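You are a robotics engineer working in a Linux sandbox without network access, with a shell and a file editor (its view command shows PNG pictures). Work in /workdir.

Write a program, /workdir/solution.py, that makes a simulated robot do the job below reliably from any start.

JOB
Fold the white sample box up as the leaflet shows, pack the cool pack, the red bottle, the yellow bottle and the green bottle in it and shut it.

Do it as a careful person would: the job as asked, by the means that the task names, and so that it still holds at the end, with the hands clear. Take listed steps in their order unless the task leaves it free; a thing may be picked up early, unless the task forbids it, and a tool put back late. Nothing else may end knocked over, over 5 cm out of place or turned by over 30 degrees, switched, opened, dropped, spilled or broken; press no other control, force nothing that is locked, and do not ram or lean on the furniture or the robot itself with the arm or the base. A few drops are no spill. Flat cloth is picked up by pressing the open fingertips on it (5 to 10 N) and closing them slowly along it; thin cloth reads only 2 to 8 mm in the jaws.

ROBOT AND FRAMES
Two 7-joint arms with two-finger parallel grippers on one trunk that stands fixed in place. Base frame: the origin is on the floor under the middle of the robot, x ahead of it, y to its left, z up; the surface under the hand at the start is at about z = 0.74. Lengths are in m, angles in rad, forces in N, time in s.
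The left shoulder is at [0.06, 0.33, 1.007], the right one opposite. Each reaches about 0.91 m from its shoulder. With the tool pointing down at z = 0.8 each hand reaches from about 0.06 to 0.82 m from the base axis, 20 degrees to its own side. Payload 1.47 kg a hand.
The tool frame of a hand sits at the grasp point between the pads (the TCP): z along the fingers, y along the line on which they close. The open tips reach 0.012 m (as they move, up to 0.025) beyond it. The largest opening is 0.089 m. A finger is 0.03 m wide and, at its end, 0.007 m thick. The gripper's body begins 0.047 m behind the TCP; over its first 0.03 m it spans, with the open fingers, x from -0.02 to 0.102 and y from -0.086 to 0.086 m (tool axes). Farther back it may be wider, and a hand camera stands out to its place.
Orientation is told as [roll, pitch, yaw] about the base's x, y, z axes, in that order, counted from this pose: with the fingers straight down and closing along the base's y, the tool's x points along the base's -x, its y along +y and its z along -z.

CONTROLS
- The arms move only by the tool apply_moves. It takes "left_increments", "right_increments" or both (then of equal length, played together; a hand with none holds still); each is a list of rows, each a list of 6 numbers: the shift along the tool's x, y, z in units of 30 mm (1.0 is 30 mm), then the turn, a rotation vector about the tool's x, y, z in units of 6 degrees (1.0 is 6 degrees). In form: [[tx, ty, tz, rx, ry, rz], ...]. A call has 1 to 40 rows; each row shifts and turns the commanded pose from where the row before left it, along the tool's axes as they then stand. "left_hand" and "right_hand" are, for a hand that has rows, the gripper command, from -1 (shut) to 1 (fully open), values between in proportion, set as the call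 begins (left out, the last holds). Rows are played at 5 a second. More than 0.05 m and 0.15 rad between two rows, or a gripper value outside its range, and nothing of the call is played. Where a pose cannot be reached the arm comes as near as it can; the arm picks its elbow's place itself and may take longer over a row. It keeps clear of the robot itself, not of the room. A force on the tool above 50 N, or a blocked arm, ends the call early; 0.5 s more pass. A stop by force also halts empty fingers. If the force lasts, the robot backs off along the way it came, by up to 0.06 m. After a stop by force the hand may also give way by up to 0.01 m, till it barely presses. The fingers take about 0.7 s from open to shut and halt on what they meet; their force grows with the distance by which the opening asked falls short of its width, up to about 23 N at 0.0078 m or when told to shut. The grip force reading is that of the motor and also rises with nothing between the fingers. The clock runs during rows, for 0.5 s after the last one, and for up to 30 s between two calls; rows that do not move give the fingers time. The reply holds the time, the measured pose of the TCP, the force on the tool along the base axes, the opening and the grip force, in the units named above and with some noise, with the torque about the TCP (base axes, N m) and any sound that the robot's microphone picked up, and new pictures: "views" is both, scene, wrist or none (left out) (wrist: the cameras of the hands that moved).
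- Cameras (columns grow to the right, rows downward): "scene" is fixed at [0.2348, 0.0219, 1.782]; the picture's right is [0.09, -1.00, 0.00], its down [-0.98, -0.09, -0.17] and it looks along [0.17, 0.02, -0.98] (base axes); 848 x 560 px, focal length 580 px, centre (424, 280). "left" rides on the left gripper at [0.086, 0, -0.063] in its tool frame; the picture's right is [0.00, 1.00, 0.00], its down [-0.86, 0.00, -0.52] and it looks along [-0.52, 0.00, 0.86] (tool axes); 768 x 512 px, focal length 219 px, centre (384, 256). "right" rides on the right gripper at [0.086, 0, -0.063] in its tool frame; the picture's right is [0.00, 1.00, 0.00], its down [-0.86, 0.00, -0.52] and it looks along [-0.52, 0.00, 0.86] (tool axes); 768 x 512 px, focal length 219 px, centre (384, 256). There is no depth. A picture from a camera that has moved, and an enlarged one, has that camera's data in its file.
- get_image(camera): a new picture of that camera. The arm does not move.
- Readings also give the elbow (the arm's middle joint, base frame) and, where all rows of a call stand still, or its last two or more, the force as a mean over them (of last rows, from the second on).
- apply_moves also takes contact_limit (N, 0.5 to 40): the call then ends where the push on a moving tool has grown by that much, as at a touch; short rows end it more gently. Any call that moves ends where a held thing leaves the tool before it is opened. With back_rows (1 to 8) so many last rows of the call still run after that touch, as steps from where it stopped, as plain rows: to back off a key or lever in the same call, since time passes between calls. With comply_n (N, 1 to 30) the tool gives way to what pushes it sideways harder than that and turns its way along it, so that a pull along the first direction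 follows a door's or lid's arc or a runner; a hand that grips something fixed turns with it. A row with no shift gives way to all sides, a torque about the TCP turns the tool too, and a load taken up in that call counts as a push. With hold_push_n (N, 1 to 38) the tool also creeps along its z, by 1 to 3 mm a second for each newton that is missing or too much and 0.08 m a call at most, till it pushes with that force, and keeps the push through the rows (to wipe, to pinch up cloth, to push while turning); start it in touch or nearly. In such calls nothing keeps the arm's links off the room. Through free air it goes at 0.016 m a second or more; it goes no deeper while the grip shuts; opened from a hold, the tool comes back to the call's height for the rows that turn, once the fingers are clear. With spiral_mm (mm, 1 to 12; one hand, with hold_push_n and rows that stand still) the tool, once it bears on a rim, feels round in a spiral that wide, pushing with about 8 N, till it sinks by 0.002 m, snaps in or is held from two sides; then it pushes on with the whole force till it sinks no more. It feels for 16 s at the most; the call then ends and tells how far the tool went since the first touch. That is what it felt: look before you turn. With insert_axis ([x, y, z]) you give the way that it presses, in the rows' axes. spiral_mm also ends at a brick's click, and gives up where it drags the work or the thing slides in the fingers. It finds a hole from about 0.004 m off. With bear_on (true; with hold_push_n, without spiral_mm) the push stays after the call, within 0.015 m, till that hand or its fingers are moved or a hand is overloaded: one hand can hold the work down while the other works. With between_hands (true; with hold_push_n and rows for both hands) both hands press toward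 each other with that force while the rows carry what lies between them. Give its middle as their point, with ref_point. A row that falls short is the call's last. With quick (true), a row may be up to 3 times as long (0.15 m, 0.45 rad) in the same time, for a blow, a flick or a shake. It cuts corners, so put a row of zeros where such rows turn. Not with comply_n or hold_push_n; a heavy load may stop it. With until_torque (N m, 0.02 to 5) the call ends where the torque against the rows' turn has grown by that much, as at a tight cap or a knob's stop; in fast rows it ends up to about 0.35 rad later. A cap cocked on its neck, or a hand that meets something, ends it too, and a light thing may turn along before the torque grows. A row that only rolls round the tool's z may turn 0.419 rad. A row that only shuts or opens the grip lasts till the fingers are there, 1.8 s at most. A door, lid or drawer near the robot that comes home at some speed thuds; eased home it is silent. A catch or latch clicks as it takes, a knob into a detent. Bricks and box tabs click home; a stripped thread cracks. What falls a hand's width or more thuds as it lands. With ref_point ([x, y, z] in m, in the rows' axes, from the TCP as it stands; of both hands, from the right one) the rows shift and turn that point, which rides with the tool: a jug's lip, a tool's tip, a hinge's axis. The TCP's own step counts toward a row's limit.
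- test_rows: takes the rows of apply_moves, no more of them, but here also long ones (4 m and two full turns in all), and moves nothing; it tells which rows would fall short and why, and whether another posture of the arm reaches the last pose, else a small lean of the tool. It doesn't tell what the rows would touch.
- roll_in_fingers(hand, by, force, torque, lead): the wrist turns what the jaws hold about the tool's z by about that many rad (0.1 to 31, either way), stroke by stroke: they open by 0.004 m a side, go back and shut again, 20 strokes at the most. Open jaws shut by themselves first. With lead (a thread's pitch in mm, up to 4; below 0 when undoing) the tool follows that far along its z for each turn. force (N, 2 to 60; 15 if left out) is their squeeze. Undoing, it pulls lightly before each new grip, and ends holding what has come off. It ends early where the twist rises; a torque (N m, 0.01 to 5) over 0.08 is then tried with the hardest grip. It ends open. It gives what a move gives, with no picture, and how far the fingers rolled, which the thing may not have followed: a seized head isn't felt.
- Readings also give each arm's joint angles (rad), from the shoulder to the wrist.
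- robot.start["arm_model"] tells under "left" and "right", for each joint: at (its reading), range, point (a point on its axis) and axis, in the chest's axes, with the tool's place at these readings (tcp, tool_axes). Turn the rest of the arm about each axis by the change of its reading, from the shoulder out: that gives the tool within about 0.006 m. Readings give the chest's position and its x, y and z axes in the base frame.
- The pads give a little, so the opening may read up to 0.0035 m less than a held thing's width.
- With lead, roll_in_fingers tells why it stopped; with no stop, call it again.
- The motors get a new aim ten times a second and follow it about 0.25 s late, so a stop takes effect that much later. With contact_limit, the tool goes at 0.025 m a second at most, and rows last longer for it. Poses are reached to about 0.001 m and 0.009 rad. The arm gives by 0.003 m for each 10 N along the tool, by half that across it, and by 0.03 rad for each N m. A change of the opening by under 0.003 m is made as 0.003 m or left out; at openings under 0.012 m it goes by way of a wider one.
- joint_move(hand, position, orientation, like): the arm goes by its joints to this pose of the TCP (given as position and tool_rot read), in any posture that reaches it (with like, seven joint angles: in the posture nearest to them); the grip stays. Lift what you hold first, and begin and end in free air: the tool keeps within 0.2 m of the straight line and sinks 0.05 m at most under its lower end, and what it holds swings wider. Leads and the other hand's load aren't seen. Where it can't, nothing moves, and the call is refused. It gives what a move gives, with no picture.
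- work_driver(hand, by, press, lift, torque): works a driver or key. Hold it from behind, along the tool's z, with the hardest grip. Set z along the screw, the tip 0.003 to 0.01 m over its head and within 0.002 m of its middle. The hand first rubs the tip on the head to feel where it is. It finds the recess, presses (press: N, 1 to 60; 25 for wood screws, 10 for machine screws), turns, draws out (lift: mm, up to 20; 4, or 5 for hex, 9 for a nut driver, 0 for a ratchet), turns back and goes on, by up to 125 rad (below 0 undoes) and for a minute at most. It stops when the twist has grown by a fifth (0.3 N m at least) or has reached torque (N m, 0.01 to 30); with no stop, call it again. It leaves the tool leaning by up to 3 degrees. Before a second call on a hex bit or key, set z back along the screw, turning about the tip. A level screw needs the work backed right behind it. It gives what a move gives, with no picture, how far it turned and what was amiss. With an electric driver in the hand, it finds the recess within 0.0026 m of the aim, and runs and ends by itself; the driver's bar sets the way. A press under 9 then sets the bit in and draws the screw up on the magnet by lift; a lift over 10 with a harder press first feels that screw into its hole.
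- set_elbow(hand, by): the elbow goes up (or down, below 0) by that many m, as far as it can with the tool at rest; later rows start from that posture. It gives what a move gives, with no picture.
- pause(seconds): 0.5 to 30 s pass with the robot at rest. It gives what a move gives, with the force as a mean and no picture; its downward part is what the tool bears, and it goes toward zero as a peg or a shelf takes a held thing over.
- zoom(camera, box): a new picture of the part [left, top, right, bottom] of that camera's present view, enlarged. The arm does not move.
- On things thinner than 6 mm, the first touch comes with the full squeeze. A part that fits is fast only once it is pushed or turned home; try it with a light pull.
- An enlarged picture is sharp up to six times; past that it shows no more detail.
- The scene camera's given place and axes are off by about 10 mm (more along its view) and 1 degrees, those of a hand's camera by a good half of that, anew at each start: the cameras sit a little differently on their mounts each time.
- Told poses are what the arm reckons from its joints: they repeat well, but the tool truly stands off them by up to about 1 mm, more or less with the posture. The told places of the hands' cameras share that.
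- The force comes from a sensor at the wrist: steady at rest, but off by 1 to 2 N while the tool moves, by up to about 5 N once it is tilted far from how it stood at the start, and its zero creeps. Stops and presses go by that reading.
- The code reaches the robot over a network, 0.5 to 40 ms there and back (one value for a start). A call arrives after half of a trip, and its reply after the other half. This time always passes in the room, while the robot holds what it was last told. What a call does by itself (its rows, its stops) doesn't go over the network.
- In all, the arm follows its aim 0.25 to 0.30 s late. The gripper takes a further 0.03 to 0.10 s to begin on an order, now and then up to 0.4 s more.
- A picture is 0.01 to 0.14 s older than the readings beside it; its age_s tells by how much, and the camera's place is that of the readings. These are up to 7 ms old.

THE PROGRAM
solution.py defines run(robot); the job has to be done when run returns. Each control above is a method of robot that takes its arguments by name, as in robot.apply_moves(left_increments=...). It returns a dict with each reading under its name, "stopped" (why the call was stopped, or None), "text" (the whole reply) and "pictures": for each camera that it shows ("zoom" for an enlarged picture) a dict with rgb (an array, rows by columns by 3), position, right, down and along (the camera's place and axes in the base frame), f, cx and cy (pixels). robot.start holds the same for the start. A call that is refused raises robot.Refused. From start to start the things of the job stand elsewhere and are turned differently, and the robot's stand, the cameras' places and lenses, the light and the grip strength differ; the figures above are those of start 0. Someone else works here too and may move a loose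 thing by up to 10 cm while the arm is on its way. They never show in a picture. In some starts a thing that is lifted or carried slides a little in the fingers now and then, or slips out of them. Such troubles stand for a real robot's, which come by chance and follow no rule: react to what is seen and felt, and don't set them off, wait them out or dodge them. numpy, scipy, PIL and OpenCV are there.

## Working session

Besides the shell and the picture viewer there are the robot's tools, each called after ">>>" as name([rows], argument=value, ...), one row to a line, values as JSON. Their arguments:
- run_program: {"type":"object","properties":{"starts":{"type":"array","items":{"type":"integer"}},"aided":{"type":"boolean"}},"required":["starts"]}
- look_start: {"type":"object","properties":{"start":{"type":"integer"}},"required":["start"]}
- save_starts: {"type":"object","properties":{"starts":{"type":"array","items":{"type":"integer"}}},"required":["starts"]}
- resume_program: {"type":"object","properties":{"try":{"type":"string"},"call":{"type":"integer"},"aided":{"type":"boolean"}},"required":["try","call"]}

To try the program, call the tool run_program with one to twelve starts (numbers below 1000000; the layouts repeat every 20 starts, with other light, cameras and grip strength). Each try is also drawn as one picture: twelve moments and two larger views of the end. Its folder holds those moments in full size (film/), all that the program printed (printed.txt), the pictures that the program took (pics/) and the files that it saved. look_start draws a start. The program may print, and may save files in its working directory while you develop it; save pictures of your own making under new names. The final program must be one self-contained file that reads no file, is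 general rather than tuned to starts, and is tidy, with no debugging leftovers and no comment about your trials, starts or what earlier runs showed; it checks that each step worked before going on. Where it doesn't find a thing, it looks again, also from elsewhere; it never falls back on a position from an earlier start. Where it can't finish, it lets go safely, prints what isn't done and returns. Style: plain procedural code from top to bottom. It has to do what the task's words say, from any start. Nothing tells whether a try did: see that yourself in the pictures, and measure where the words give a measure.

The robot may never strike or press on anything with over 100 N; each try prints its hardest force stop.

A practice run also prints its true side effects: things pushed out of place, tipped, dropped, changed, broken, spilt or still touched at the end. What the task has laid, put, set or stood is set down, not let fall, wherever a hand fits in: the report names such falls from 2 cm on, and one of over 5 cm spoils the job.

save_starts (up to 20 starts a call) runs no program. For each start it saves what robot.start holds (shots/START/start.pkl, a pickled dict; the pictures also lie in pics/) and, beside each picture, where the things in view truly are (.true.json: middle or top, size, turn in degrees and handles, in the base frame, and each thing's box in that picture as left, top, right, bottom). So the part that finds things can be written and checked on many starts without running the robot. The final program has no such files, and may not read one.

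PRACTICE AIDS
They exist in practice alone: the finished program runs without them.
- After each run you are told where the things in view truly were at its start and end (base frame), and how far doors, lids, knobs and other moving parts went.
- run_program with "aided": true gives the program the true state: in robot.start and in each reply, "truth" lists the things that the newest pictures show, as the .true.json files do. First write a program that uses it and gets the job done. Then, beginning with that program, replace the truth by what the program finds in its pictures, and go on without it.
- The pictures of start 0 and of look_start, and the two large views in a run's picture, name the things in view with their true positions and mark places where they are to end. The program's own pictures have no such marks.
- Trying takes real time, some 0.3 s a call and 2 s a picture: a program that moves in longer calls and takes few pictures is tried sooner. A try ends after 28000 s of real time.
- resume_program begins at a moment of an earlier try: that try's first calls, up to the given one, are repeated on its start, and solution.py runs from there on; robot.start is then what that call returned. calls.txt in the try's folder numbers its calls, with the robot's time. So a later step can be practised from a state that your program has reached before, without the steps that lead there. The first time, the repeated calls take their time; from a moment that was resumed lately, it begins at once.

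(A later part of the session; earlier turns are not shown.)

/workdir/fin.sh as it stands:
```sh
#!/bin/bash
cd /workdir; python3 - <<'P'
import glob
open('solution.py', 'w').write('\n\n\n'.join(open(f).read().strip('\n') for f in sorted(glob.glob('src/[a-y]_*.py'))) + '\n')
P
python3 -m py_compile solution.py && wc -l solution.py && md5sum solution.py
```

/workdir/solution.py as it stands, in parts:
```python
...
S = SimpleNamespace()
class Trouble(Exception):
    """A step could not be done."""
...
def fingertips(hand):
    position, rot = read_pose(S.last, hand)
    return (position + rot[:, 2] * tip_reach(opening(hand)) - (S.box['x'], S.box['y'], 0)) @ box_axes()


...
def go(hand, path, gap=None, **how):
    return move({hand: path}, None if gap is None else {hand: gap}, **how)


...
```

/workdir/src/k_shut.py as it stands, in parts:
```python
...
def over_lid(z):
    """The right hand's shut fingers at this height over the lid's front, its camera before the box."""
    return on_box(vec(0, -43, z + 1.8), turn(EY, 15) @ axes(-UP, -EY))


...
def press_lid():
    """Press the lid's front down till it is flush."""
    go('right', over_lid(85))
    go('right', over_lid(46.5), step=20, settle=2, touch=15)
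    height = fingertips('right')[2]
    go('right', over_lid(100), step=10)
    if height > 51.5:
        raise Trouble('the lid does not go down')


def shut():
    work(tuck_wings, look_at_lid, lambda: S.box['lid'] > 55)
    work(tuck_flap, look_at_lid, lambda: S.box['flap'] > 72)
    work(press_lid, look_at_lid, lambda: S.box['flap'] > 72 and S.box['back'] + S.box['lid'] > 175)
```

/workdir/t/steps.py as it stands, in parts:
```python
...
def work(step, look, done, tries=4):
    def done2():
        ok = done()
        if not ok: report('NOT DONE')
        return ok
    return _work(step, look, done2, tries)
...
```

```bash
cd /workdir && cat src/f_plan.py && cat src/a_head.py && ls; ls -d runs/* 2>/dev/null | tail -5
```

```text
# ---------------------------------------------------------------- making room to work

CELL = 5
MAP_X, MAP_Y = np.arange(100, 1000, CELL), np.arange(-450, 750, CELL)
OUTLINE = RIMS[0][::8] * (1, 1, 0)


def map_table(views):
    """Find the table's near edge, and for each cell of the table how far it is from other things."""
    cells = np.stack(np.meshgrid(MAP_X, MAP_Y, 4.0, indexing='ij'), -1)[:, :, 0]
    votes, sights = np.zeros((2,) + cells.shape[:2])
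    for view in views:
        light = cv2.GaussianBlur(view.light, (0, 0), 0.9)
        slope = np.sqrt(sum(cv2.Sobel(light, -1, *order) ** 2 for order in ((1, 0), (0, 1))).mean(2)) / 8
        sharp = slope - cv2.blur(np.minimum(slope, 0.03), (15, 15)) > max(0.009, 2.5 * np.percentile(slope, 25))
        pixels = project(view, cells)
        edge = sample(cv2.dilate(sharp.astype(np.float32), np.ones((3, 3))), pixels) > 0.3
        weight = (sample(view.clear, pixels) > 0.99) * unit(camera(view)[0] - cells)[..., 2] ** 3
        votes += weight * ndimage.binary_dilation(edge)
        sights += weight
    blank = np.zeros(sights.shape, np.uint8)
    for panel in PANELS.values():
        corners = box_point(np.c_[panel[3], np.zeros(len(panel[3]))])[:, :2] - (MAP_X[0], MAP_Y[0])
        cv2.fillConvexPoly(blank, np.round(corners[:, ::-1] / CELL).astype(np.int32), 1)
    blank = ndimage.distance_transform_edt(1 - blank) < 4.5
    things = (votes > 0.45 * sights) & ~blank
    ahead = (MAP_Y > -250) & (MAP_Y < 550)
    lines = things[:, ahead].sum(1) > 0.7 * (~blank[:, ahead]).sum(1)
    S.edge = MAP_X[lines & (MAP_X < min(400, box_point(MIDDLE)[0] - 80))].max(initial=MAP_X[0]) - CELL
    things[MAP_X < S.edge + 20] = False
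    labels, _ = ndimage.label(things)
    things &= np.bincount(labels.ravel())[labels] > 150
    things = ndimage.binary_fill_holes(ndimage.binary_closing(things, np.ones((7, 7))))
    S.room = CELL * (ndimage.distance_transform_edt(~things) - ndimage.distance_transform_edt(things) + 1)


def placed(places, points):
    """Where points of the box lie for each of many places (x, y, yaw)."""
    x, y, yaw = np.moveaxis(np.asarray(places), -1, 0)[..., None]
    return (x + cos(yaw) * points[:, 0] - sin(yaw) * points[:, 1],
            y + sin(yaw) * points[:, 0] + cos(yaw) * points[:, 1])


def crowding(places, points):
    """How badly these points of the box come near other things or the robot."""
    x, y = placed(places, points)
    room = ndimage.map_coordinates(S.room, [(x - MAP_X[0]) / CELL, (y - MAP_Y[0]) / CELL], order=1, mode='nearest')
    return (np.maximum(0, 25 - np.minimum(room, x - 150).min(-1)) / 8) ** 2


def from_shoulder(hand, places, points):
    """How far these points of the box lie from a shoulder, seen from above."""
    x, y = placed(places, np.array(points))
    return np.hypot(x - S.arms[hand].points[0, 0], y - S.arms[hand].points[0, 1])


def awkwardness(places, site):
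    """How ill these places suit the work. A site tells the place that suits the arms best, the room
    that the work takes, the left hand's nearest points and the right hand's farthest."""
    x, y, yaw = np.moveaxis(places, -1, 0)
    return (crowding(places, site.room) + ((x - site.best[0]) / 50) ** 2 + ((y - site.best[1]) / 50) ** 2
            + (wrap(yaw - site.best[2]) / 7) ** 2 + (np.maximum(0, S.edge + 110 - x) / 8) ** 2
            + (np.maximum(0, 225 - from_shoulder('left', places, site.near).min(-1)) / 8) ** 2
            + (np.maximum(0, from_shoulder('right', places, site.far).max(-1) - 690) / 8) ** 2)


def best_place(site):
    places = site.best + np.mgrid[-100:101:5, -80:121:5, -16:17:2].reshape(3, -1).T
    return places[np.argmin(awkwardness(places, site))]


def place_of(box):
    return vec(box['x'], box['y'], box['yaw'])


def box_at(place):
    return {**S.box, 'x': place[0], 'y': place[1], 'yaw': place[2]}


def plan_drag(goal):
    """Places that take the flat blank to the goal, clear of other things."""
    middles = np.moveaxis(np.mgrid[250:730:15, 40:520:15, -180:180:5], 0, -1).astype(float)
    places = np.stack([part[..., 0] for part in placed(middles, -MIDDLE[None])] + [middles[..., 2]], -1)
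    overhang = np.maximum(0, S.edge + 170 - middles[..., 0]) / 20
    cost = (1 + 3 * crowding(places, OUTLINE) + overhang ** 2).ravel()
    nodes = np.arange(cost.size).reshape(places.shape[:3])
    links = []
    for step in np.mgrid[-1:2, -1:2, -1:2].reshape(3, -1).T[:13]:
        a, b = nodes[1:-1, 1:-1].ravel(), np.roll(nodes, step, (0, 1, 2))[1:-1, 1:-1].ravel()
        links.append((np.linalg.norm(step) * (cost[a] + cost[b]), a, b))
    length, a, b = (np.concatenate(part) for part in zip(*links))
    places = places.reshape(-1, 3)
    first, last = (np.argmin(np.hypot(*(places - end)[:, :2].T) + 3 * abs(wrap(places[:, 2] - end[2])))
                   for end in (place_of(S.box), goal))
    before = dijkstra(sparse.csr_matrix((length, (a, b)), (cost.size,) * 2), False, last, True)[1]
    route = [first]
    while before[route[-1]] >= 0:
        route.append(before[route[-1]])
    path = np.vstack([place_of(S.box), places[route[1:-1]], goal])
    path[:, 2] = np.unwrap(path[:, 2], period=360)
    path[1:-1] = (path[:-2] + path[1:-1] + path[2:]) / 3
    return path


def drag(path):
    """Press the left hand's open fingers on a wing or a side and slide the blank along the path,
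    as far as that hold allows."""
    def pressing(place, spot, by=np.zeros(3)):
        return on_box(spot + by, axes(-UP, -np.sign(spot[0]) * EX), OPEN, box=box_at(place))

    def lasts(spot):
        for count, place in enumerate(path):
            position, rot = pose = pressing(place, spot)
            if (not 250 < np.linalg.norm((position - S.arms['left'].points[0])[:2]) < 680
                    or abs(roll_of('left', pose)) > 150 or position[0] - 50 * abs(rot[0, 1]) < S.edge + 15):
                return count
        return len(path)

    wings, sides = ([vec(s * x, y, CARD + 0.4) for s in (-1, 1)] for x, y in ((111, 178), (118, 0)))
    spot = max(wings, key=lasts)
    if lasts(spot) < min(4, len(path)) and S.box.get('right side', 0) < 5:
        spot = max(wings + sides, key=lasts)
    path = path[:lasts(spot)]
    if len(path) < 2:
        raise Trouble('the blank is out of reach')
    travel({'left': pressing(path[0], spot, UP * 130)}, 150)
    seen = spot_blank(snap('left'))
    if seen and apart(seen, S.box) > 20:
        return
    go('left', pressing(path[0], spot, UP * 35), OPEN)
    lower('left', pressing(path[0], spot, UP * 6))
    rest = force('left')[2]
    go('left', pressing(path[0], spot, -give('left') @ UP * 18), step=3, settle=2)
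    load = 18
    for k in range(1, len(path), 6):
        load += np.clip(0.6 * (18 - force('left')[2] + rest), -4, 4)
        by = -give('left') @ UP * load
        go('left', [pressing(place, spot, by) for place in path[k:k + 6]], step=14, swing=4.5, settle=2)
        S.box = box_at(path[k:k + 6][-1])
    go('left', shifted('left', UP * 60))


TRAY_SITE = SimpleNamespace(
    best=vec(450, 240, -62), near=[(-146, -100)], far=[(20, -40), (115, 30)],
    room=np.vstack([OUTLINE, [(165, -30, 0), (165, 30, 0), (150, -110, 0), (20, -200, 0)]]))


def well_placed(site, slack):
    now, best = awkwardness(np.array([place_of(S.box), best_place(site)]), site)
    return now < best + slack


def place_blank(look, slack):
    """Slide the blank to where both hands can work on it, unless it lies well enough."""
    for count in range(8):
        if well_placed(TRAY_SITE, slack + 0.5 * count):
            return
        travel({'right': parked('right')}, 150)
        drag(plan_drag(best_place(TRAY_SITE)))
        look()
    raise Trouble('the blank could not be slid into place')


def lay_out():
    """Find the blank and what lies around it, slide it into place and set the cameras right by it."""
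    def look():
        return find_blank(box_point(MIDDLE) if S.box else S.aim['left'][0])

    swing_to('right', parked('right'))
    swing_to('left', lookout('left', S.aim['left'][0], 320))
    grip('right', 0, 0)
    S.box = spot_blank(S.views[0])
    views = [look(), snap('right')]
    travel({'right': lookout('right', vec(560, -60), 340)}, 200)
    views.append(snap('right'))
    travel({'right': parked('right')}, 200)
    travel({'left': lookout('left', vec(640, 330), 340)}, 200)
    map_table(S.views + views + [snap('left')])
    work(lambda: place_blank(look, 0.8), look, lambda: well_placed(TRAY_SITE, 5))
    calibrate()


"""Fold the sample box, pack the cool pack and the three bottles in it and shut it.

Lengths are in mm and angles in degrees, except where the robot is spoken to. Heights count from
the table. The box frame sits under the middle of the box's base: x across, y toward the lid.
"""
import re
from contextlib import suppress
from types import SimpleNamespace

import cv2
import numpy as np
from scipy import ndimage, sparse
from scipy.optimize import least_squares
from scipy.sparse.csgraph import dijkstra
from scipy.spatial.transform import Rotation

HANDS = ('left', 'right')
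EX, EY, UP = np.eye(3)
TOOL_DOWN = np.diag([-1.0, 1.0, -1.0])
CAMERA = np.array([86.0, 0.0, -63.0])
TABLE = 740.0
OPEN = 88.8
CARD = 3.0

S = SimpleNamespace()


class Trouble(Exception):
    """A step could not be done."""


# ---------------------------------------------------------------- geometry

def vec(*values):
    return np.array(values, float)


def unit(v):
    return np.asarray(v, float) / np.linalg.norm(v, axis=-1, keepdims=True)


def cos(degrees):
    return np.cos(np.radians(degrees))


def sin(degrees):
    return np.sin(np.radians(degrees))


def wrap(degrees):
    return (degrees + 180) % 360 - 180


def turn(axis, degrees):
    x, y, z = axis
    k = np.array([[0, -z, y], [z, 0, -x], [-y, x, 0]])
    return np.eye(3) + sin(degrees) * k + (1 - cos(degrees)) * k @ k


def axes(fingers, side):
    """Tool axes from the way that the fingers point and the side that the camera is on."""
    z = unit(fingers)
    x = unit(side - z * (z @ side))
    return np.stack([x, np.cross(z, x), z], 1)


def tip_reach(gap):
    """How far the fingertips stand out beyond the TCP at this opening."""
    return np.sqrt(55 ** 2 - (gap / 2 - 9) ** 2) - 30.04


__pycache__
dev
fin.sh
go.sh
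mk.sh
pics
runs
shots
solution.py
src
start0
t
runs/071_start119
runs/072_start104
runs/073_start104
runs/074_start104
runs/075_start104
```

```bash
cd /workdir && python3 - <<'P'
import sys; sys.path.insert(0,'t')
from ed import *
f='src/k_shut.py'
s=open(f).read()
s=s.replace('''    """Press the lid's front down till it is flush."""
''','''    """Press the lid's front down till it is flush, and feel how high it then stands."""
''')
s=s.replace('''    height = fingertips('right')[2]
    go('right', over_lid(100), step=10)
    if height > 51.5:
        raise Trouble('the lid does not go down')
''','''    S.top = fingertips('right')[2]
    go('right', over_lid(100), step=10)
''')
s=s.replace('''def shut():
    work(tuck_wings, look_at_lid, lambda: S.box['lid'] > 55)
    work(tuck_flap, look_at_lid, lambda: S.box['flap'] > 72)
    work(press_lid, look_at_lid, lambda: S.box['flap'] > 72 and S.box['back'] + S.box['lid'] > 175)
''','''def shut():
    def level():
        return S.box['back'] + S.box['lid'] > 176

    S.top = np.inf
    work(tuck_wings, look_at_lid, lambda: S.box['lid'] > 55)
    work(tuck_flap, look_at_lid, lambda: S.box['flap'] > 72 or level())
    work(press_lid, look_at_lid, lambda: S.top < 51.5 and level())
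''')
open(f,'w').write(s)
P
./fin.sh; awk 'length>119' solution.py; cat t/nopeek.py; cat t/steps.py | head -80
```

```text
1840 solution.py
8275248392b4985c1f549acdfddbdff0  solution.py
D.peek = ()

STEPS = [('laid', lay_out), ('sides', fold_sides), ('fears', fold_front_ears), ('front', fold_front), ('ears', fold_back_ears), ('wings', fold_lid), ('packed', pack), ('shut', shut)]
D.peek = HANDS; D.show = ['back', 'lid', 'left wing', 'right wing', 'flap', 'left back ear', 'right back ear']
_work, _let_go = work, let_go
def work(step, look, done, tries=4):
    def done2():
        ok = done()
        if not ok: report('NOT DONE')
        return ok
    return _work(step, look, done2, tries)
def let_go():
    import sys
    print('[%d] TROUBLE' % D.calls, sys.exc_info()[1]); _let_go()
_look_in = look_in
def look_in(name): _look_in(name); report_item(name)
_look_at_lid = look_at_lid
def look_at_lid():
    t0 = _time.process_time(); _look_at_lid(); report('LID %.0fs m%.0f' % (_time.process_time()-t0, S.box['merit']))
```

>>> run_program(starts=[202,204,206,207,208,209,210,211,212,213,214,218])

```text
start 202: the program ran to its end; ended at 739 s after 378 calls; force stops 0; side effects: none; picture: runs/076_start202/film.png
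truly, at the start (base frame, m): white sample box middle [0.484, 0.243, 0.741], turned -48.0 degrees; cool pack middle [0.544, 0.017, 0.758], turned 109.0 degrees; white sample box inside top [0.485, 0.244, 0.743], turned -48.0 degrees; red bottle middle [0.638, -0.07, 0.763], turned 109.0 degrees; yellow bottle middle [0.581, -0.09, 0.763], turned 109.0 degrees; green bottle middle [0.524, -0.11, 0.763], turned 109.0 degrees; white sample box left side middle [0.404, 0.331, 0.741], turned to 0.0 degrees (shut 90.0, open 0.0); white sample box back wall middle [0.551, 0.304, 0.741], turned to -0.0 degrees (shut 90.0, open 0.0); white sample box left back ear middle [0.471, 0.391, 0.741], turned to 0.0 degrees (shut 90.0, open 0.0); white sample box front wall middle [0.416, 0.182, 0.741], turned to -0.0 degrees (shut 90.0, open 0.0); white sample box left front ear middle [0.335, 0.268, 0.741], turned to -0.0 degrees (shut 90.0, open 0.0); white sample box wall top middle [0.398, 0.165, 0.741], turned to -0.0 degrees (shut 90.0, open 0.0); white sample box lid middle [0.614, 0.362, 0.741], turned to 0.0 degrees (shut 90.0, open 0.0); white sample box left lid wing middle [0.543, 0.444, 0.741], turned to 0.0 degrees (shut 90.0, open 0.0); white sample box right side middle [0.563, 0.156, 0.741], turned to 0.0 degrees (shut 90.0, open 0.0); white sample box inner wall middle [0.38, 0.149, 0.741], turned to 0.0 degrees (shut 90.0, open 0.0)
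truly, at the end (base frame, m): white sample box wall top middle [0.344, 0.244, 0.785], turned to 86.3 degrees (shut 90.0, open 0.0); white sample box lid middle [0.417, 0.245, 0.785], turned to 92.2 degrees (shut 90.0, open 0.0); white sample box lid flap middle [0.352, 0.244, 0.769], turned to 87.1 degrees (shut 90.0, open 0.0); white sample box inner wall middle [0.348, 0.244, 0.764], turned to 92.7 degrees (shut 90.0, open 0.0); white sample box front wall middle [0.34, 0.244, 0.763], turned to 89.3 degrees (shut 90.0, open 0.0); white sample box right lid wing middle [0.415, 0.152, 0.769], turned to 87.2 degrees (shut 90.0, open 0.0); white sample box left lid wing middle [0.413, 0.338, 0.769], turned to 87.2 degrees (shut 90.0, open 0.0); white sample box right side middle [0.411, 0.148, 0.763], turned to 89.0 degrees (shut 90.0, open 0.0); white sample box left side middle [0.409, 0.342, 0.763], turned to 88.9 degrees (shut 90.0, open 0.0); white sample box back wall middle [0.48, 0.245, 0.763], turned to 87.0 degrees (shut 90.0, open 0.0); white sample box left back ear middle [0.475, 0.318, 0.763], turned to 89.3 degrees (shut 90.0, open 0.0); white sample board middle [0.563, -0.039, 0.744], turned 109.0 degrees
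truly, parts that move: white sample box left side turns from 90 (shut) to 0 (open) degrees: 0 at the start, 0 to 144.1 on the way, 88.9 at the end; white sample box back wall turns from 90 (shut) to 0 (open) degrees: -0 at the start, -0.4 to 90.3 on the way, 87 at the end; white sample box left back ear turns from 90 (shut) to 0 (open) degrees: 0 at the start, -20.4 to 172 on the way, 89.3 at the end; white sample box front wall turns from 90 (shut) to 0 (open) degrees: -0 at the start, -0 to 91.6 on the way, 89.3 at the end; white sample box left front ear turns from 90 (shut) to 0 (open) degrees: -0 at the start, -20.4 to 167.9 on the way, 89.5 at the end; white sample box wall top turns from 90 (shut) to 0 (open) degrees: -0 at the start, -0 to 97.6 on the way, 86.3 at the end; white sample box lid turns from 90 (shut) to 0 (open) degrees: 0 at the start, 0 to 92.2 on the way, 92.2 at the end; white sample box left lid wing turns from 90 (shut) to 0 (open) degrees: 0 at the start, -0.6 to 103.7 on the way, 87.2 at the end
The box is folded, packed and shut.

start 204: the program ran to its end; ended at 886 s after 415 calls; force stops 0; side effects: none; picture: runs/076_start204/film.png
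truly, at the start (base frame, m): white sample box middle [0.469, 0.205, 0.741], turned 98.0 degrees; cool pack middle [0.482, -0.045, 0.758], turned 44.0 degrees; white sample box inside top [0.467, 0.205, 0.743], turned 98.0 degrees; red bottle middle [0.441, -0.167, 0.763], turned 44.0 degrees; yellow bottle middle [0.4, -0.123, 0.763], turned 44.0 degrees; green bottle middle [0.358, -0.08, 0.763], turned 44.0 degrees; white sample box right side middle [0.453, 0.323, 0.741], turned to 0.0 degrees (shut 90.0, open 0.0); white sample box right back ear middle [0.364, 0.311, 0.741], turned to 0.0 degrees (shut 90.0, open 0.0); white sample box back wall middle [0.379, 0.194, 0.741], turned to -0.0 degrees (shut 90.0, open 0.0); white sample box right front ear middle [0.545, 0.335, 0.741], turned to -0.0 degrees (shut 90.0, open 0.0); white sample box front wall middle [0.559, 0.217, 0.741], turned to -0.0 degrees (shut 90.0, open 0.0); white sample box wall top middle [0.583, 0.221, 0.741], turned to -0.0 degrees (shut 90.0, open 0.0); white sample board middle [0.438, -0.086, 0.744], turned 44.0 degrees; white sample box inner wall middle [0.607, 0.224, 0.741], turned to 0.0 degrees (shut 90.0, open 0.0); white sample box right lid wing middle [0.277, 0.289, 0.741], turned to 0.0 degrees (shut 90.0, open 0.0); white sample box lid middle [0.294, 0.182, 0.741], turned to 0.0 degrees (shut 90.0, open 0.0)
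truly, at the end (base frame, m): white sample box wall top middle [0.328, 0.246, 0.785], turned to 87.3 degrees (shut 90.0, open 0.0); white sample box lid middle [0.401, 0.244, 0.785], turned to 92.2 degrees (shut 90.0, open 0.0); white sample box lid flap middle [0.336, 0.246, 0.769], turned to 87.1 degrees (shut 90.0, open 0.0); white sample box inner wall middle [0.332, 0.246, 0.764], turned to 91.7 degrees (shut 90.0, open 0.0); white sample box front wall middle [0.325, 0.246, 0.763], turned to 89.3 degrees (shut 90.0, open 0.0); white sample box right lid wing middle [0.396, 0.152, 0.769], turned to 87.2 degrees (shut 90.0, open 0.0); white sample box left lid wing middle [0.4, 0.337, 0.769], turned to 87.2 degrees (shut 90.0, open 0.0); white sample box right side middle [0.392, 0.148, 0.763], turned to 89.0 degrees (shut 90.0, open 0.0); white sample box left side middle [0.396, 0.341, 0.763], turned to 89.0 degrees (shut 90.0, open 0.0); white sample box back wall middle [0.464, 0.243, 0.763], turned to 87.0 degrees (shut 90.0, open 0.0); white sample box left back ear middle [0.462, 0.315, 0.763], turned to 89.3 degrees (shut 90.0, open 0.0); white sample board middle [0.437, -0.089, 0.744], turned 44.0 degrees
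truly, parts that move: white sample box right side turns from 90 (shut) to 0 (open) degrees: 0 at the start, 0 to 139.7 on the way, 89 at the end; white sample box right back ear turns from 90 (shut) to 0 (open) degrees: 0 at the start, -10.4 to 172 on the way, 89.2 at the end; white sample box back wall turns from 90 (shut) to 0 (open) degrees: -0 at the start, -0.2 to 87 on the way, 87 at the end; white sample box right front ear turns from 90 (shut) to 0 (open) degrees: -0 at the start, -10.4 to 168.9 on the way, 89.5 at the end; white sample box front wall turns from 90 (shut) to 0 (open) degrees: -0 at the start, -0 to 91.7 on the way, 89.3 at the end; white sample box wall top turns from 90 (shut) to 0 (open) degrees: -0 at the start, -0 to 97.6 on the way, 87.3 at the end; white sample box inner wall turns from 90 (shut) to 0 (open) degrees: 0 at the start, 0 to 109.3 on the way, 91.7 at the end; white sample box right lid wing turns from 90 (shut) to 0 (open) degrees: 0 at the start, 0 to 105.1 on the way, 87.2 at the end
The box is folded, packed and shut.

start 206: the program ran to its end; ended at 887 s after 424 calls; force stops 0; side effects: none; picture: runs/076_start206/film.png
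truly, at the start (base frame, m): white sample box middle [0.473, 0.152, 0.741], turned -4.0 degrees; cool pack middle [0.52, -0.296, 0.758], turned -68.0 degrees; white sample box inside top [0.473, 0.154, 0.743], turned -4.0 degrees; red bottle middle [0.421, -0.214, 0.763], turned -68.0 degrees; yellow bottle middle [0.477, -0.191, 0.763], turned -68.0 degrees; green bottle middle [0.532, -0.168, 0.763], turned -68.0 degrees; white sample box front wall middle [0.466, 0.061, 0.741], turned to -0.0 degrees (shut 90.0, open 0.0); white sample box wall top middle [0.465, 0.037, 0.741], turned to -0.0 degrees (shut 90.0, open 0.0); white sample box left side middle [0.355, 0.16, 0.741], turned to 0.0 degrees (shut 90.0, open 0.0); white sample box inner wall middle [0.463, 0.012, 0.741], turned to 0.0 degrees (shut 90.0, open 0.0); white sample box left front ear middle [0.349, 0.067, 0.741], turned to -0.0 degrees (shut 90.0, open 0.0); white sample box back wall middle [0.479, 0.243, 0.741], turned to -0.0 degrees (shut 90.0, open 0.0); white sample box right side middle [0.591, 0.144, 0.741], turned to 0.0 degrees (shut 90.0, open 0.0); white sample box right front ear middle [0.584, 0.051, 0.741], turned to -0.0 degrees (shut 90.0, open 0.0); white sample box left back ear middle [0.361, 0.25, 0.741], turned to 0.0 degrees (shut 90.0, open 0.0); white sample box right back ear middle [0.597, 0.234, 0.741], turned to 0.0 degrees (shut 90.0, open 0.0)
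truly, at the end (base frame, m): white sample box wall top middle [0.354, 0.221, 0.785], turned to 85.4 degrees (shut 90.0, open 0.0); white sample box lid middle [0.427, 0.22, 0.785], turned to 92.6 degrees (shut 90.0, open 0.0); white sample box lid flap middle [0.362, 0.221, 0.768], turned to 86.7 degrees (shut 90.0, open 0.0); white sample box inner wall middle [0.358, 0.221, 0.764], turned to 93.6 degrees (shut 90.0, open 0.0); white sample box front wall middle [0.35, 0.221, 0.763], turned to 89.3 degrees (shut 90.0, open 0.0); white sample box right lid wing middle [0.423, 0.127, 0.769], turned to 87.4 degrees (shut 90.0, open 0.0); white sample box right side middle [0.418, 0.123, 0.763], turned to 89.5 degrees (shut 90.0, open 0.0); white sample box left lid wing middle [0.426, 0.312, 0.769], turned to 87.2 degrees (shut 90.0, open 0.0); white sample box left side middle [0.421, 0.317, 0.763], turned to 89.0 degrees (shut 90.0, open 0.0); white sample box back wall middle [0.49, 0.219, 0.763], turned to 87.0 degrees (shut 90.0, open 0.0); white sample box left back ear middle [0.487, 0.291, 0.763], turned to 89.3 degrees (shut 90.0, open 0.0); blue work t-shirt middle [0.705, 0.668, 0.784], its own corners (two of the hem, then the upper outer ends) [[0.799, 0.677, 0.745], [0.694, 0.649, 0.742], [0.785, 0.797, 0.752], [0.774, 0.608, 0.741]], the middle of its top edge [0.594, 0.7, 0.745], 12% lying open
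truly, parts that move: white sample box front wall turns from 90 (shut) to 0 (open) degrees: -0 at the start, -0 to 91.7 on the way, 89.3 at the end; white sample box wall top turns from 90 (shut) to 0 (open) degrees: -0 at the start, -0 to 96.1 on the way, 85.4 at the end; white sample box left side turns from 90 (shut) to 0 (open) degrees: 0 at the start, 0 to 144.5 on the way, 89 at the end; white sample box inner wall turns from 90 (shut) to 0 (open) degrees: 0 at the start, 0 to 109.2 on the way, 93.6 at the end; white sample box left front ear turns from 90 (shut) to 0 (open) degrees: -0 at the start, -21.4 to 169.6 on the way, 89.5 at the end; white sample box back wall turns from 90 (shut) to 0 (open) degrees: -0 at the start, -0.4 to 89.5 on the way, 87 at the end; white sample box right side turns from 90 (shut) to 0 (open) degrees: 0 at the start, 0 to 140.8 on the way, 89.5 at the end; white sample box right front ear turns from 90 (shut) to 0 (open) degrees: -0 at the start, -12.9 to 170.3 on the way, 89.5 at the end
The box is folded, packed and shut.

start 207: the program ran to its end; ended at 867 s after 448 calls; force stops 0; side effects: none; picture: runs/076_start207/film.png
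truly, at the start (base frame, m): white sample box middle [0.482, 0.341, 0.741], turned -24.0 degrees; cool pack middle [0.41, -0.183, 0.758], turned -127.0 degrees; white sample box inside top [0.483, 0.342, 0.743], turned -24.0 degrees; red bottle middle [0.43, -0.056, 0.763], turned -127.0 degrees; yellow bottle middle [0.478, -0.092, 0.763], turned -127.0 degrees; green bottle middle [0.526, -0.128, 0.763], turned -127.0 degrees; white sample board middle [0.446, -0.135, 0.744], turned -127.0 degrees; white sample box left front ear middle [0.337, 0.303, 0.741], turned to -0.0 degrees (shut 90.0, open 0.0); white sample box wall top middle [0.435, 0.235, 0.741], turned to -0.0 degrees (shut 90.0, open 0.0); white sample box front wall middle [0.446, 0.258, 0.741], turned to -0.0 degrees (shut 90.0, open 0.0); white sample box inner wall middle [0.426, 0.212, 0.741], turned to 0.0 degrees (shut 90.0, open 0.0); white sample box left side middle [0.374, 0.388, 0.741], turned to 0.0 degrees (shut 90.0, open 0.0); white sample box right front ear middle [0.553, 0.208, 0.741], turned to -0.0 degrees (shut 90.0, open 0.0); white sample box left back ear middle [0.411, 0.471, 0.741], turned to 0.0 degrees (shut 90.0, open 0.0); white sample box back wall middle [0.519, 0.424, 0.741], turned to -0.0 degrees (shut 90.0, open 0.0); white sample box right side middle [0.59, 0.293, 0.741], turned to 0.0 degrees (shut 90.0, open 0.0)
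truly, at the end (base frame, m): white sample box wall top middle [0.274, 0.225, 0.785], turned to 85.2 degrees (shut 90.0, open 0.0); white sample box lid middle [0.347, 0.223, 0.785], turned to 92.4 degrees (shut 90.0, open 0.0); white sample box lid flap middle [0.282, 0.225, 0.769], turned to 86.9 degrees (shut 90.0, open 0.0); white sample box inner wall middle [0.278, 0.225, 0.764], turned to 93.8 degrees (shut 90.0, open 0.0); white sample box front wall middle [0.27, 0.225, 0.763], turned to 89.3 degrees (shut 90.0, open 0.0); white sample box right lid wing middle [0.342, 0.131, 0.769], turned to 87.2 degrees (shut 90.0, open 0.0); white sample box right side middle [0.337, 0.127, 0.763], turned to 89.0 degrees (shut 90.0, open 0.0); white sample box left lid wing middle [0.346, 0.316, 0.769], turned to 87.2 degrees (shut 90.0, open 0.0); white sample box left side middle [0.342, 0.32, 0.763], turned to 89.0 degrees (shut 90.0, open 0.0); white sample box back wall middle [0.41, 0.222, 0.763], turned to 87.0 degrees (shut 90.0, open 0.0); white sample box left back ear middle [0.407, 0.294, 0.763], turned to 89.4 degrees (shut 90.0, open 0.0); white sample board middle [0.446, -0.135, 0.744], turned -127.0 degrees
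truly, parts that move: white sample box left front ear turns from 90 (shut) to 0 (open) degrees: -0 at the start, -20.6 to 169 on the way, 89.5 at the end; white sample box wall top turns from 90 (shut) to 0 (open) degrees: -0 at the start, -0 to 96.2 on the way, 85.2 at the end; white sample box front wall turns from 90 (shut) to 0 (open) degrees: -0 at the start, -0 to 91.7 on the way, 89.3 at the end; white sample box inner wall turns from 90 (shut) to 0 (open) degrees: 0 at the start, 0 to 108.9 on the way, 93.8 at the end; white sample box left side turns from 90 (shut) to 0 (open) degrees: 0 at the start, 0 to 144.2 on the way, 89 at the end; white sample box right front ear turns from 90 (shut) to 0 (open) degrees: -0 at the start, -8.2 to 167.8 on the way, 89.5 at the end; white sample box left back ear turns from 90 (shut) to 0 (open) degrees: 0 at the start, -20.6 to 172 on the way, 89.4 at the end; white sample box back wall turns from 90 (shut) to 0 (open) degrees: -0 at the start, -0.8 to 90.6 on the way, 87 at the end
The box is folded, packed and shut.

start 208: the program ran to its end; ended at 787 s after 416 calls; force stops 0; side effects: none; picture: runs/076_start208/film.png
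truly, at the start (base frame, m): white sample box middle [0.495, 0.306, 0.741], turned -20.0 degrees; cool pack middle [0.424, -0.1, 0.758], turned 134.0 degrees; white sample box inside top [0.496, 0.308, 0.743], turned -20.0 degrees; red bottle middle [0.546, -0.141, 0.763], turned 134.0 degrees; yellow bottle middle [0.503, -0.182, 0.763], turned 134.0 degrees; green bottle middle [0.459, -0.223, 0.763], turned 134.0 degrees; white sample box front wall middle [0.465, 0.221, 0.741], turned to -0.0 degrees (shut 90.0, open 0.0); white sample board middle [0.466, -0.143, 0.744], turned 134.0 degrees; white sample box wall top middle [0.456, 0.197, 0.741], turned to -0.0 degrees (shut 90.0, open 0.0); white sample box left side middle [0.384, 0.346, 0.741], turned to 0.0 degrees (shut 90.0, open 0.0); white sample box back wall middle [0.525, 0.392, 0.741], turned to -0.0 degrees (shut 90.0, open 0.0); white sample box inner wall middle [0.448, 0.174, 0.741], turned to 0.0 degrees (shut 90.0, open 0.0); white sample box left front ear middle [0.353, 0.258, 0.741], turned to -0.0 degrees (shut 90.0, open 0.0); white sample box right side middle [0.606, 0.267, 0.741], turned to 0.0 degrees (shut 90.0, open 0.0); white sample box right front ear middle [0.575, 0.179, 0.741], turned to -0.0 degrees (shut 90.0, open 0.0); white sample box left back ear middle [0.414, 0.431, 0.741], turned to 0.0 degrees (shut 90.0, open 0.0)
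truly, at the end (base frame, m): white sample box middle [0.399, 0.235, 0.741], turned -93.0 degrees; white sample box wall top middle [0.334, 0.239, 0.785], turned to 86.0 degrees (shut 90.0, open 0.0); white sample box lid middle [0.407, 0.235, 0.785], turned to 92.1 degrees (shut 90.0, open 0.0); white sample box lid flap middle [0.342, 0.238, 0.769], turned to 87.2 degrees (shut 90.0, open 0.0); white sample box inner wall middle [0.337, 0.238, 0.764], turned to 93.0 degrees (shut 90.0, open 0.0); white sample box front wall middle [0.33, 0.239, 0.763], turned to 89.3 degrees (shut 90.0, open 0.0); white sample box right lid wing middle [0.399, 0.142, 0.769], turned to 87.2 degrees (shut 90.0, open 0.0); white sample box right side middle [0.394, 0.138, 0.763], turned to 88.9 degrees (shut 90.0, open 0.0); white sample box left lid wing middle [0.409, 0.328, 0.769], turned to 87.2 degrees (shut 90.0, open 0.0); white sample box left side middle [0.405, 0.332, 0.763], turned to 88.9 degrees (shut 90.0, open 0.0); white sample box back wall middle [0.47, 0.231, 0.763], turned to 87.0 degrees (shut 90.0, open 0.0); white sample box left back ear middle [0.469, 0.304, 0.763], turned to 89.4 degrees (shut 90.0, open 0.0); white sample board middle [0.466, -0.143, 0.744], turned 134.0 degrees
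truly, parts that move: white sample box front wall turns from 90 (shut) to 0 (open) degrees: -0 at the start, -0 to 91.6 on the way, 89.3 at the end; white sample box wall top turns from 90 (shut) to 0 (open) degrees: -0 at the start, -0 to 97.5 on the way, 86 at the end; white sample box left side turns from 90 (shut) to 0 (open) degrees: 0 at the start, 0 to 144.5 on the way, 88.9 at the end; white sample box back wall turns from 90 (shut) to 0 (open) degrees: -0 at the start, -0.1 to 87 on the way, 87 at the end; white sample box inner wall turns from 90 (shut) to 0 (open) degrees: 0 at the start, 0 to 109.5 on the way, 93 at the end; white sample box left front ear turns from 90 (shut) to 0 (open) degrees: -0 at the start, -21.4 to 166.5 on the way, 89.5 at the end; white sample box right side turns from 90 (shut) to 0 (open) degrees: 0 at the start, 0 to 139.7 on the way, 88.9 at the end; white sample box right front ear turns from 90 (shut) to 0 (open) degrees: -0 at the start, -10.1 to 167.8 on the way, 89.5 at the end
The box is folded, packed and shut.

start 209: the program ran to its end; ended at 752 s after 382 calls; force stops 0; side effects: none; picture: runs/076_start209/film.png
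truly, at the start (base frame, m): white sample box middle [0.365, 0.367, 0.741], turned -39.0 degrees; cool pack middle [0.432, -0.023, 0.758], turned 73.0 degrees; white sample box inside top [0.367, 0.369, 0.743], turned -39.0 degrees; red bottle middle [0.457, -0.149, 0.763], turned 73.0 degrees; yellow bottle middle [0.4, -0.132, 0.763], turned 73.0 degrees; green bottle middle [0.342, -0.115, 0.763], turned 73.0 degrees; white sample board middle [0.415, -0.081, 0.744], turned 73.0 degrees; box leaflet middle [0.785, -0.03, 0.873], turned -89.0 degrees; white sample box front wall middle [0.308, 0.297, 0.741], turned to -0.0 degrees (shut 90.0, open 0.0); white sample box right front ear middle [0.399, 0.221, 0.741], turned to -0.0 degrees (shut 90.0, open 0.0); white sample box wall top middle [0.293, 0.277, 0.741], turned to -0.0 degrees (shut 90.0, open 0.0); white sample box right side middle [0.457, 0.293, 0.741], turned to 0.0 degrees (shut 90.0, open 0.0); white sample box inner wall middle [0.277, 0.258, 0.741], turned to 0.0 degrees (shut 90.0, open 0.0); white sample box back wall middle [0.423, 0.438, 0.741], turned to -0.0 degrees (shut 90.0, open 0.0); white sample box right back ear middle [0.514, 0.363, 0.741], turned to 0.0 degrees (shut 90.0, open 0.0); white sample box left front ear middle [0.215, 0.369, 0.741], turned to -0.0 degrees (shut 90.0, open 0.0)
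truly, at the end (base frame, m): white sample box wall top middle [0.296, 0.234, 0.785], turned to 83.9 degrees (shut 90.0, open 0.0); white sample box lid middle [0.369, 0.229, 0.786], turned to 92.1 degrees (shut 90.0, open 0.0); white sample box lid flap middle [0.304, 0.234, 0.769], turned to 87.2 degrees (shut 90.0, open 0.0); white sample box inner wall middle [0.3, 0.234, 0.764], turned to 95.1 degrees (shut 90.0, open 0.0); white sample box front wall middle [0.293, 0.235, 0.763], turned to 89.3 degrees (shut 90.0, open 0.0); white sample box right lid wing middle [0.36, 0.137, 0.77], turned to 87.4 degrees (shut 90.0, open 0.0); white sample box left lid wing middle [0.372, 0.322, 0.77], turned to 87.2 degrees (shut 90.0, open 0.0); white sample box right side middle [0.355, 0.133, 0.763], turned to 89.7 degrees (shut 90.0, open 0.0); white sample box left side middle [0.369, 0.327, 0.763], turned to 88.9 degrees (shut 90.0, open 0.0); white sample box back wall middle [0.432, 0.225, 0.763], turned to 86.9 degrees (shut 90.0, open 0.0); white sample box left back ear middle [0.433, 0.298, 0.763], turned to 89.4 degrees (shut 90.0, open 0.0); white sample board middle [0.415, -0.081, 0.744], turned 73.0 degrees
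truly, parts that move: white sample box front wall turns from 90 (shut) to 0 (open) degrees: -0 at the start, -0.1 to 91.7 on the way, 89.3 at the end; white sample box right front ear turns from 90 (shut) to 0 (open) degrees: -0 at the start, -10.1 to 168 on the way, 89.5 at the end; white sample box wall top turns from 90 (shut) to 0 (open) degrees: -0 at the start, -0 to 97.7 on the way, 83.9 at the end; white sample box right side turns from 90 (shut) to 0 (open) degrees: 0 at the start, 0 to 139.7 on the way, 89.7 at the end; white sample box inner wall turns from 90 (shut) to 0 (open) degrees: 0 at the start, 0 to 100.7 on the way, 95.1 at the end; white sample box back wall turns from 90 (shut) to 0 (open) degrees: -0 at the start, -0.8 to 90.6 on the way, 86.9 at the end; white sample box right back ear turns from 90 (shut) to 0 (open) degrees: 0 at the start, -10.1 to 172 on the way, 89.3 at the end; white sample box left front ear turns from 90 (shut) to 0 (open) degrees: -0 at the start, -17.7 to 167.8 on the way, 89.5 at the end
The box is folded, packed and shut.

start 210: the program ran to its end; ended at 749 s after 399 calls; force stops 0; side effects: none; picture: runs/076_start210/film.png
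truly, at the start (base frame, m): white sample box middle [0.419, 0.331, 0.741], turned -102.0 degrees; cool pack middle [0.487, -0.048, 0.758], turned 77.0 degrees; white sample box inside top [0.42, 0.331, 0.743], turned -102.0 degrees; red bottle middle [0.519, -0.172, 0.763], turned 77.0 degrees; yellow bottle middle [0.461, -0.158, 0.763], turned 77.0 degrees; green bottle middle [0.402, -0.145, 0.763], turned 77.0 degrees; white sample box right back ear middle [0.481, 0.196, 0.741], turned to 0.0 degrees (shut 90.0, open 0.0); white sample box back wall middle [0.507, 0.311, 0.741], turned to -0.0 degrees (shut 90.0, open 0.0); white sample box right side middle [0.393, 0.216, 0.741], turned to 0.0 degrees (shut 90.0, open 0.0); white sample box right lid wing middle [0.57, 0.187, 0.741], turned to 0.0 degrees (shut 90.0, open 0.0); white sample box lid middle [0.591, 0.293, 0.741], turned to 0.0 degrees (shut 90.0, open 0.0); white sample box right front ear middle [0.303, 0.236, 0.741], turned to -0.0 degrees (shut 90.0, open 0.0); white sample box lid flap middle [0.67, 0.276, 0.741], turned to 0.0 degrees (shut 90.0, open 0.0); white sample box front wall middle [0.33, 0.35, 0.741], turned to -0.0 degrees (shut 90.0, open 0.0); white sample box left back ear middle [0.532, 0.427, 0.741], turned to 0.0 degrees (shut 90.0, open 0.0); white sample box left lid wing middle [0.617, 0.398, 0.741], turned to 0.0 degrees (shut 90.0, open 0.0)
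truly, at the end (base frame, m): white sample box wall top middle [0.339, 0.23, 0.785], turned to 85.5 degrees (shut 90.0, open 0.0); white sample box lid middle [0.412, 0.226, 0.786], turned to 92.0 degrees (shut 90.0, open 0.0); white sample box lid flap middle [0.347, 0.229, 0.77], turned to 87.3 degrees (shut 90.0, open 0.0); white sample box inner wall middle [0.343, 0.229, 0.764], turned to 93.5 degrees (shut 90.0, open 0.0); white sample box front wall middle [0.335, 0.23, 0.763], turned to 89.3 degrees (shut 90.0, open 0.0); white sample box right lid wing middle [0.404, 0.133, 0.77], turned to 87.2 degrees (shut 90.0, open 0.0); white sample box left lid wing middle [0.414, 0.319, 0.77], turned to 87.2 degrees (shut 90.0, open 0.0); white sample box right side middle [0.4, 0.13, 0.763], turned to 88.9 degrees (shut 90.0, open 0.0); white sample box left side middle [0.41, 0.323, 0.763], turned to 88.9 degrees (shut 90.0, open 0.0); white sample box back wall middle [0.475, 0.223, 0.763], turned to 87.0 degrees (shut 90.0, open 0.0); white sample box left back ear middle [0.474, 0.295, 0.763], turned to 89.4 degrees (shut 90.0, open 0.0); white sample board middle [0.473, -0.106, 0.744], turned 77.0 degrees
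truly, parts that move: white sample box right back ear turns from 90 (shut) to 0 (open) degrees: 0 at the start, -9.7 to 172 on the way, 89.2 at the end; white sample box back wall turns from 90 (shut) to 0 (open) degrees: -0 at the start, -0.2 to 87 on the way, 87 at the end; white sample box right side turns from 90 (shut) to 0 (open) degrees: 0 at the start, 0 to 139.5 on the way, 88.9 at the end; white sample box right lid wing turns from 90 (shut) to 0 (open) degrees: 0 at the start, -0.3 to 104.1 on the way, 87.2 at the end; white sample box lid turns from 90 (shut) to 0 (open) degrees: 0 at the start, -0.1 to 92 on the way, 92 at the end; white sample box right front ear turns from 90 (shut) to 0 (open) degrees: -0 at the start, -9.7 to 169 on the way, 89.5 at the end; white sample box lid flap turns from 90 (shut) to 0 (open) degrees: 0 at the start, -0.7 to 107.6 on the way, 87.3 at the end; white sample box front wall turns from 90 (shut) to 0 (open) degrees: -0 at the start, -0 to 91.7 on the way, 89.3 at the end
The box is folded, packed and shut.

start 211: the program ran to its end; ended at 800 s after 400 calls; force stops 0; side effects: none; picture: runs/076_start211/film.png
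truly, at the start (base frame, m): white sample box middle [0.457, 0.277, 0.741], turned 39.0 degrees; cool pack middle [0.375, 0.004, 0.758], turned 177.0 degrees; white sample box inside top [0.456, 0.278, 0.743], turned 39.0 degrees; red bottle middle [0.491, 0.058, 0.763], turned 177.0 degrees; yellow bottle middle [0.488, -0.002, 0.763], turned 177.0 degrees; green bottle middle [0.485, -0.062, 0.763], turned 177.0 degrees; white sample board middle [0.435, 0.001, 0.744], turned 177.0 degrees; white sample box left front ear middle [0.425, 0.13, 0.741], turned to -0.0 degrees (shut 90.0, open 0.0); white sample box inner wall middle [0.546, 0.168, 0.741], turned to 0.0 degrees (shut 90.0, open 0.0); white sample box back wall middle [0.399, 0.347, 0.741], turned to -0.0 degrees (shut 90.0, open 0.0); white sample box wall top middle [0.531, 0.187, 0.741], turned to -0.0 degrees (shut 90.0, open 0.0); white sample box lid middle [0.345, 0.413, 0.741], turned to -0.0 degrees (shut 90.0, open 0.0); white sample box front wall middle [0.515, 0.206, 0.741], turned to -0.0 degrees (shut 90.0, open 0.0); white sample box right back ear middle [0.491, 0.421, 0.741], turned to 0.0 degrees (shut 90.0, open 0.0); white sample box left back ear middle [0.309, 0.271, 0.741], turned to 0.0 degrees (shut 90.0, open 0.0); white sample box left side middle [0.366, 0.201, 0.741], turned to 0.0 degrees (shut 90.0, open 0.0)
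truly, at the end (base frame, m): white sample box wall top middle [0.318, 0.26, 0.785], turned to 87.8 degrees (shut 90.0, open 0.0); white sample box lid middle [0.391, 0.26, 0.785], turned to 92.3 degrees (shut 90.0, open 0.0); white sample box lid flap middle [0.326, 0.26, 0.769], turned to 87.0 degrees (shut 90.0, open 0.0); white sample box inner wall middle [0.322, 0.26, 0.764], turned to 91.3 degrees (shut 90.0, open 0.0); white sample box front wall middle [0.315, 0.26, 0.763], turned to 89.3 degrees (shut 90.0, open 0.0); white sample box right lid wing middle [0.388, 0.167, 0.769], turned to 87.3 degrees (shut 90.0, open 0.0); white sample box left lid wing middle [0.389, 0.353, 0.769], turned to 87.2 degrees (shut 90.0, open 0.0); white sample box right side middle [0.384, 0.163, 0.763], turned to 89.3 degrees (shut 90.0, open 0.0); white sample box left side middle [0.384, 0.357, 0.763], turned to 89.0 degrees (shut 90.0, open 0.0); white sample box back wall middle [0.454, 0.26, 0.763], turned to 86.9 degrees (shut 90.0, open 0.0); white sample box left back ear middle [0.45, 0.332, 0.763], turned to 89.3 degrees (shut 90.0, open 0.0); white sample board middle [0.435, 0.001, 0.744], turned 177.0 degrees
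truly, parts that move: white sample box left front ear turns from 90 (shut) to 0 (open) degrees: -0 at the start, -16.6 to 167.9 on the way, 89.5 at the end; white sample box inner wall turns from 90 (shut) to 0 (open) degrees: 0 at the start, 0 to 101 on the way, 91.3 at the end; white sample box back wall turns from 90 (shut) to 0 (open) degrees: -0 at the start, -0.3 to 87.7 on the way, 86.9 at the end; white sample box wall top turns from 90 (shut) to 0 (open) degrees: -0 at the start, -0 to 97.9 on the way, 87.8 at the end; white sample box lid turns from 90 (shut) to 0 (open) degrees: -0 at the start, -0.1 to 92.3 on the way, 92.3 at the end; white sample box front wall turns from 90 (shut) to 0 (open) degrees: -0 at the start, -0 to 91.7 on the way, 89.3 at the end; white sample box right back ear turns from 90 (shut) to 0 (open) degrees: 0 at the start, -9.8 to 172 on the way, 90.2 at the end; white sample box left back ear turns from 90 (shut) to 0 (open) degrees: 0 at the start, -16.6 to 172 on the way, 89.3 at the end
The box is folded, packed and shut.

start 212: the program ran to its end; ended at 813 s after 406 calls; force stops 0; side effects: none; picture: runs/076_start212/film.png
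truly, at the start (base frame, m): white sample box middle [0.602, 0.259, 0.741], turned -110.0 degrees; cool pack middle [0.492, -0.124, 0.758], turned -77.0 degrees; white sample box inside top [0.604, 0.258, 0.743], turned -110.0 degrees; red bottle middle [0.408, -0.026, 0.763], turned -77.0 degrees; yellow bottle middle [0.467, -0.013, 0.763], turned -77.0 degrees; green bottle middle [0.525, 0.0, 0.763], turned -77.0 degrees; white sample board middle [0.479, -0.065, 0.744], turned -77.0 degrees; white sample box inner wall middle [0.471, 0.307, 0.741], turned to 0.0 degrees (shut 90.0, open 0.0); white sample box wall top middle [0.494, 0.299, 0.741], turned to -0.0 degrees (shut 90.0, open 0.0); white sample box right front ear middle [0.474, 0.18, 0.741], turned to -0.0 degrees (shut 90.0, open 0.0); white sample box front wall middle [0.517, 0.29, 0.741], turned to -0.0 degrees (shut 90.0, open 0.0); white sample box right side middle [0.561, 0.148, 0.741], turned to 0.0 degrees (shut 90.0, open 0.0); white sample box right back ear middle [0.646, 0.117, 0.741], turned to 0.0 degrees (shut 90.0, open 0.0); white sample box left front ear middle [0.556, 0.402, 0.741], turned to -0.0 degrees (shut 90.0, open 0.0); white sample box right lid wing middle [0.733, 0.096, 0.741], turned to 0.0 degrees (shut 90.0, open 0.0); white sample box left side middle [0.643, 0.37, 0.741], turned to 0.0 degrees (shut 90.0, open 0.0)
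truly, at the end (base frame, m): white sample box wall top middle [0.377, 0.232, 0.785], turned to 88.0 degrees (shut 90.0, open 0.0); white sample box lid middle [0.45, 0.23, 0.785], turned to 92.3 degrees (shut 90.0, open 0.0); white sample box lid flap middle [0.385, 0.232, 0.769], turned to 87.0 degrees (shut 90.0, open 0.0); white sample box inner wall middle [0.381, 0.232, 0.764], turned to 91.1 degrees (shut 90.0, open 0.0); white sample box front wall middle [0.373, 0.232, 0.763], turned to 89.3 degrees (shut 90.0, open 0.0); white sample box right lid wing middle [0.445, 0.138, 0.769], turned to 87.4 degrees (shut 90.0, open 0.0); white sample box right side middle [0.441, 0.134, 0.763], turned to 89.7 degrees (shut 90.0, open 0.0); white sample box left lid wing middle [0.449, 0.323, 0.769], turned to 87.2 degrees (shut 90.0, open 0.0); white sample box left side middle [0.445, 0.327, 0.763], turned to 89.0 degrees (shut 90.0, open 0.0); white sample box back wall middle [0.513, 0.229, 0.763], turned to 86.9 degrees (shut 90.0, open 0.0); white sample box left back ear middle [0.51, 0.301, 0.763], turned to 89.3 degrees (shut 90.0, open 0.0); white sample board middle [0.479, -0.065, 0.744], turned -77.0 degrees
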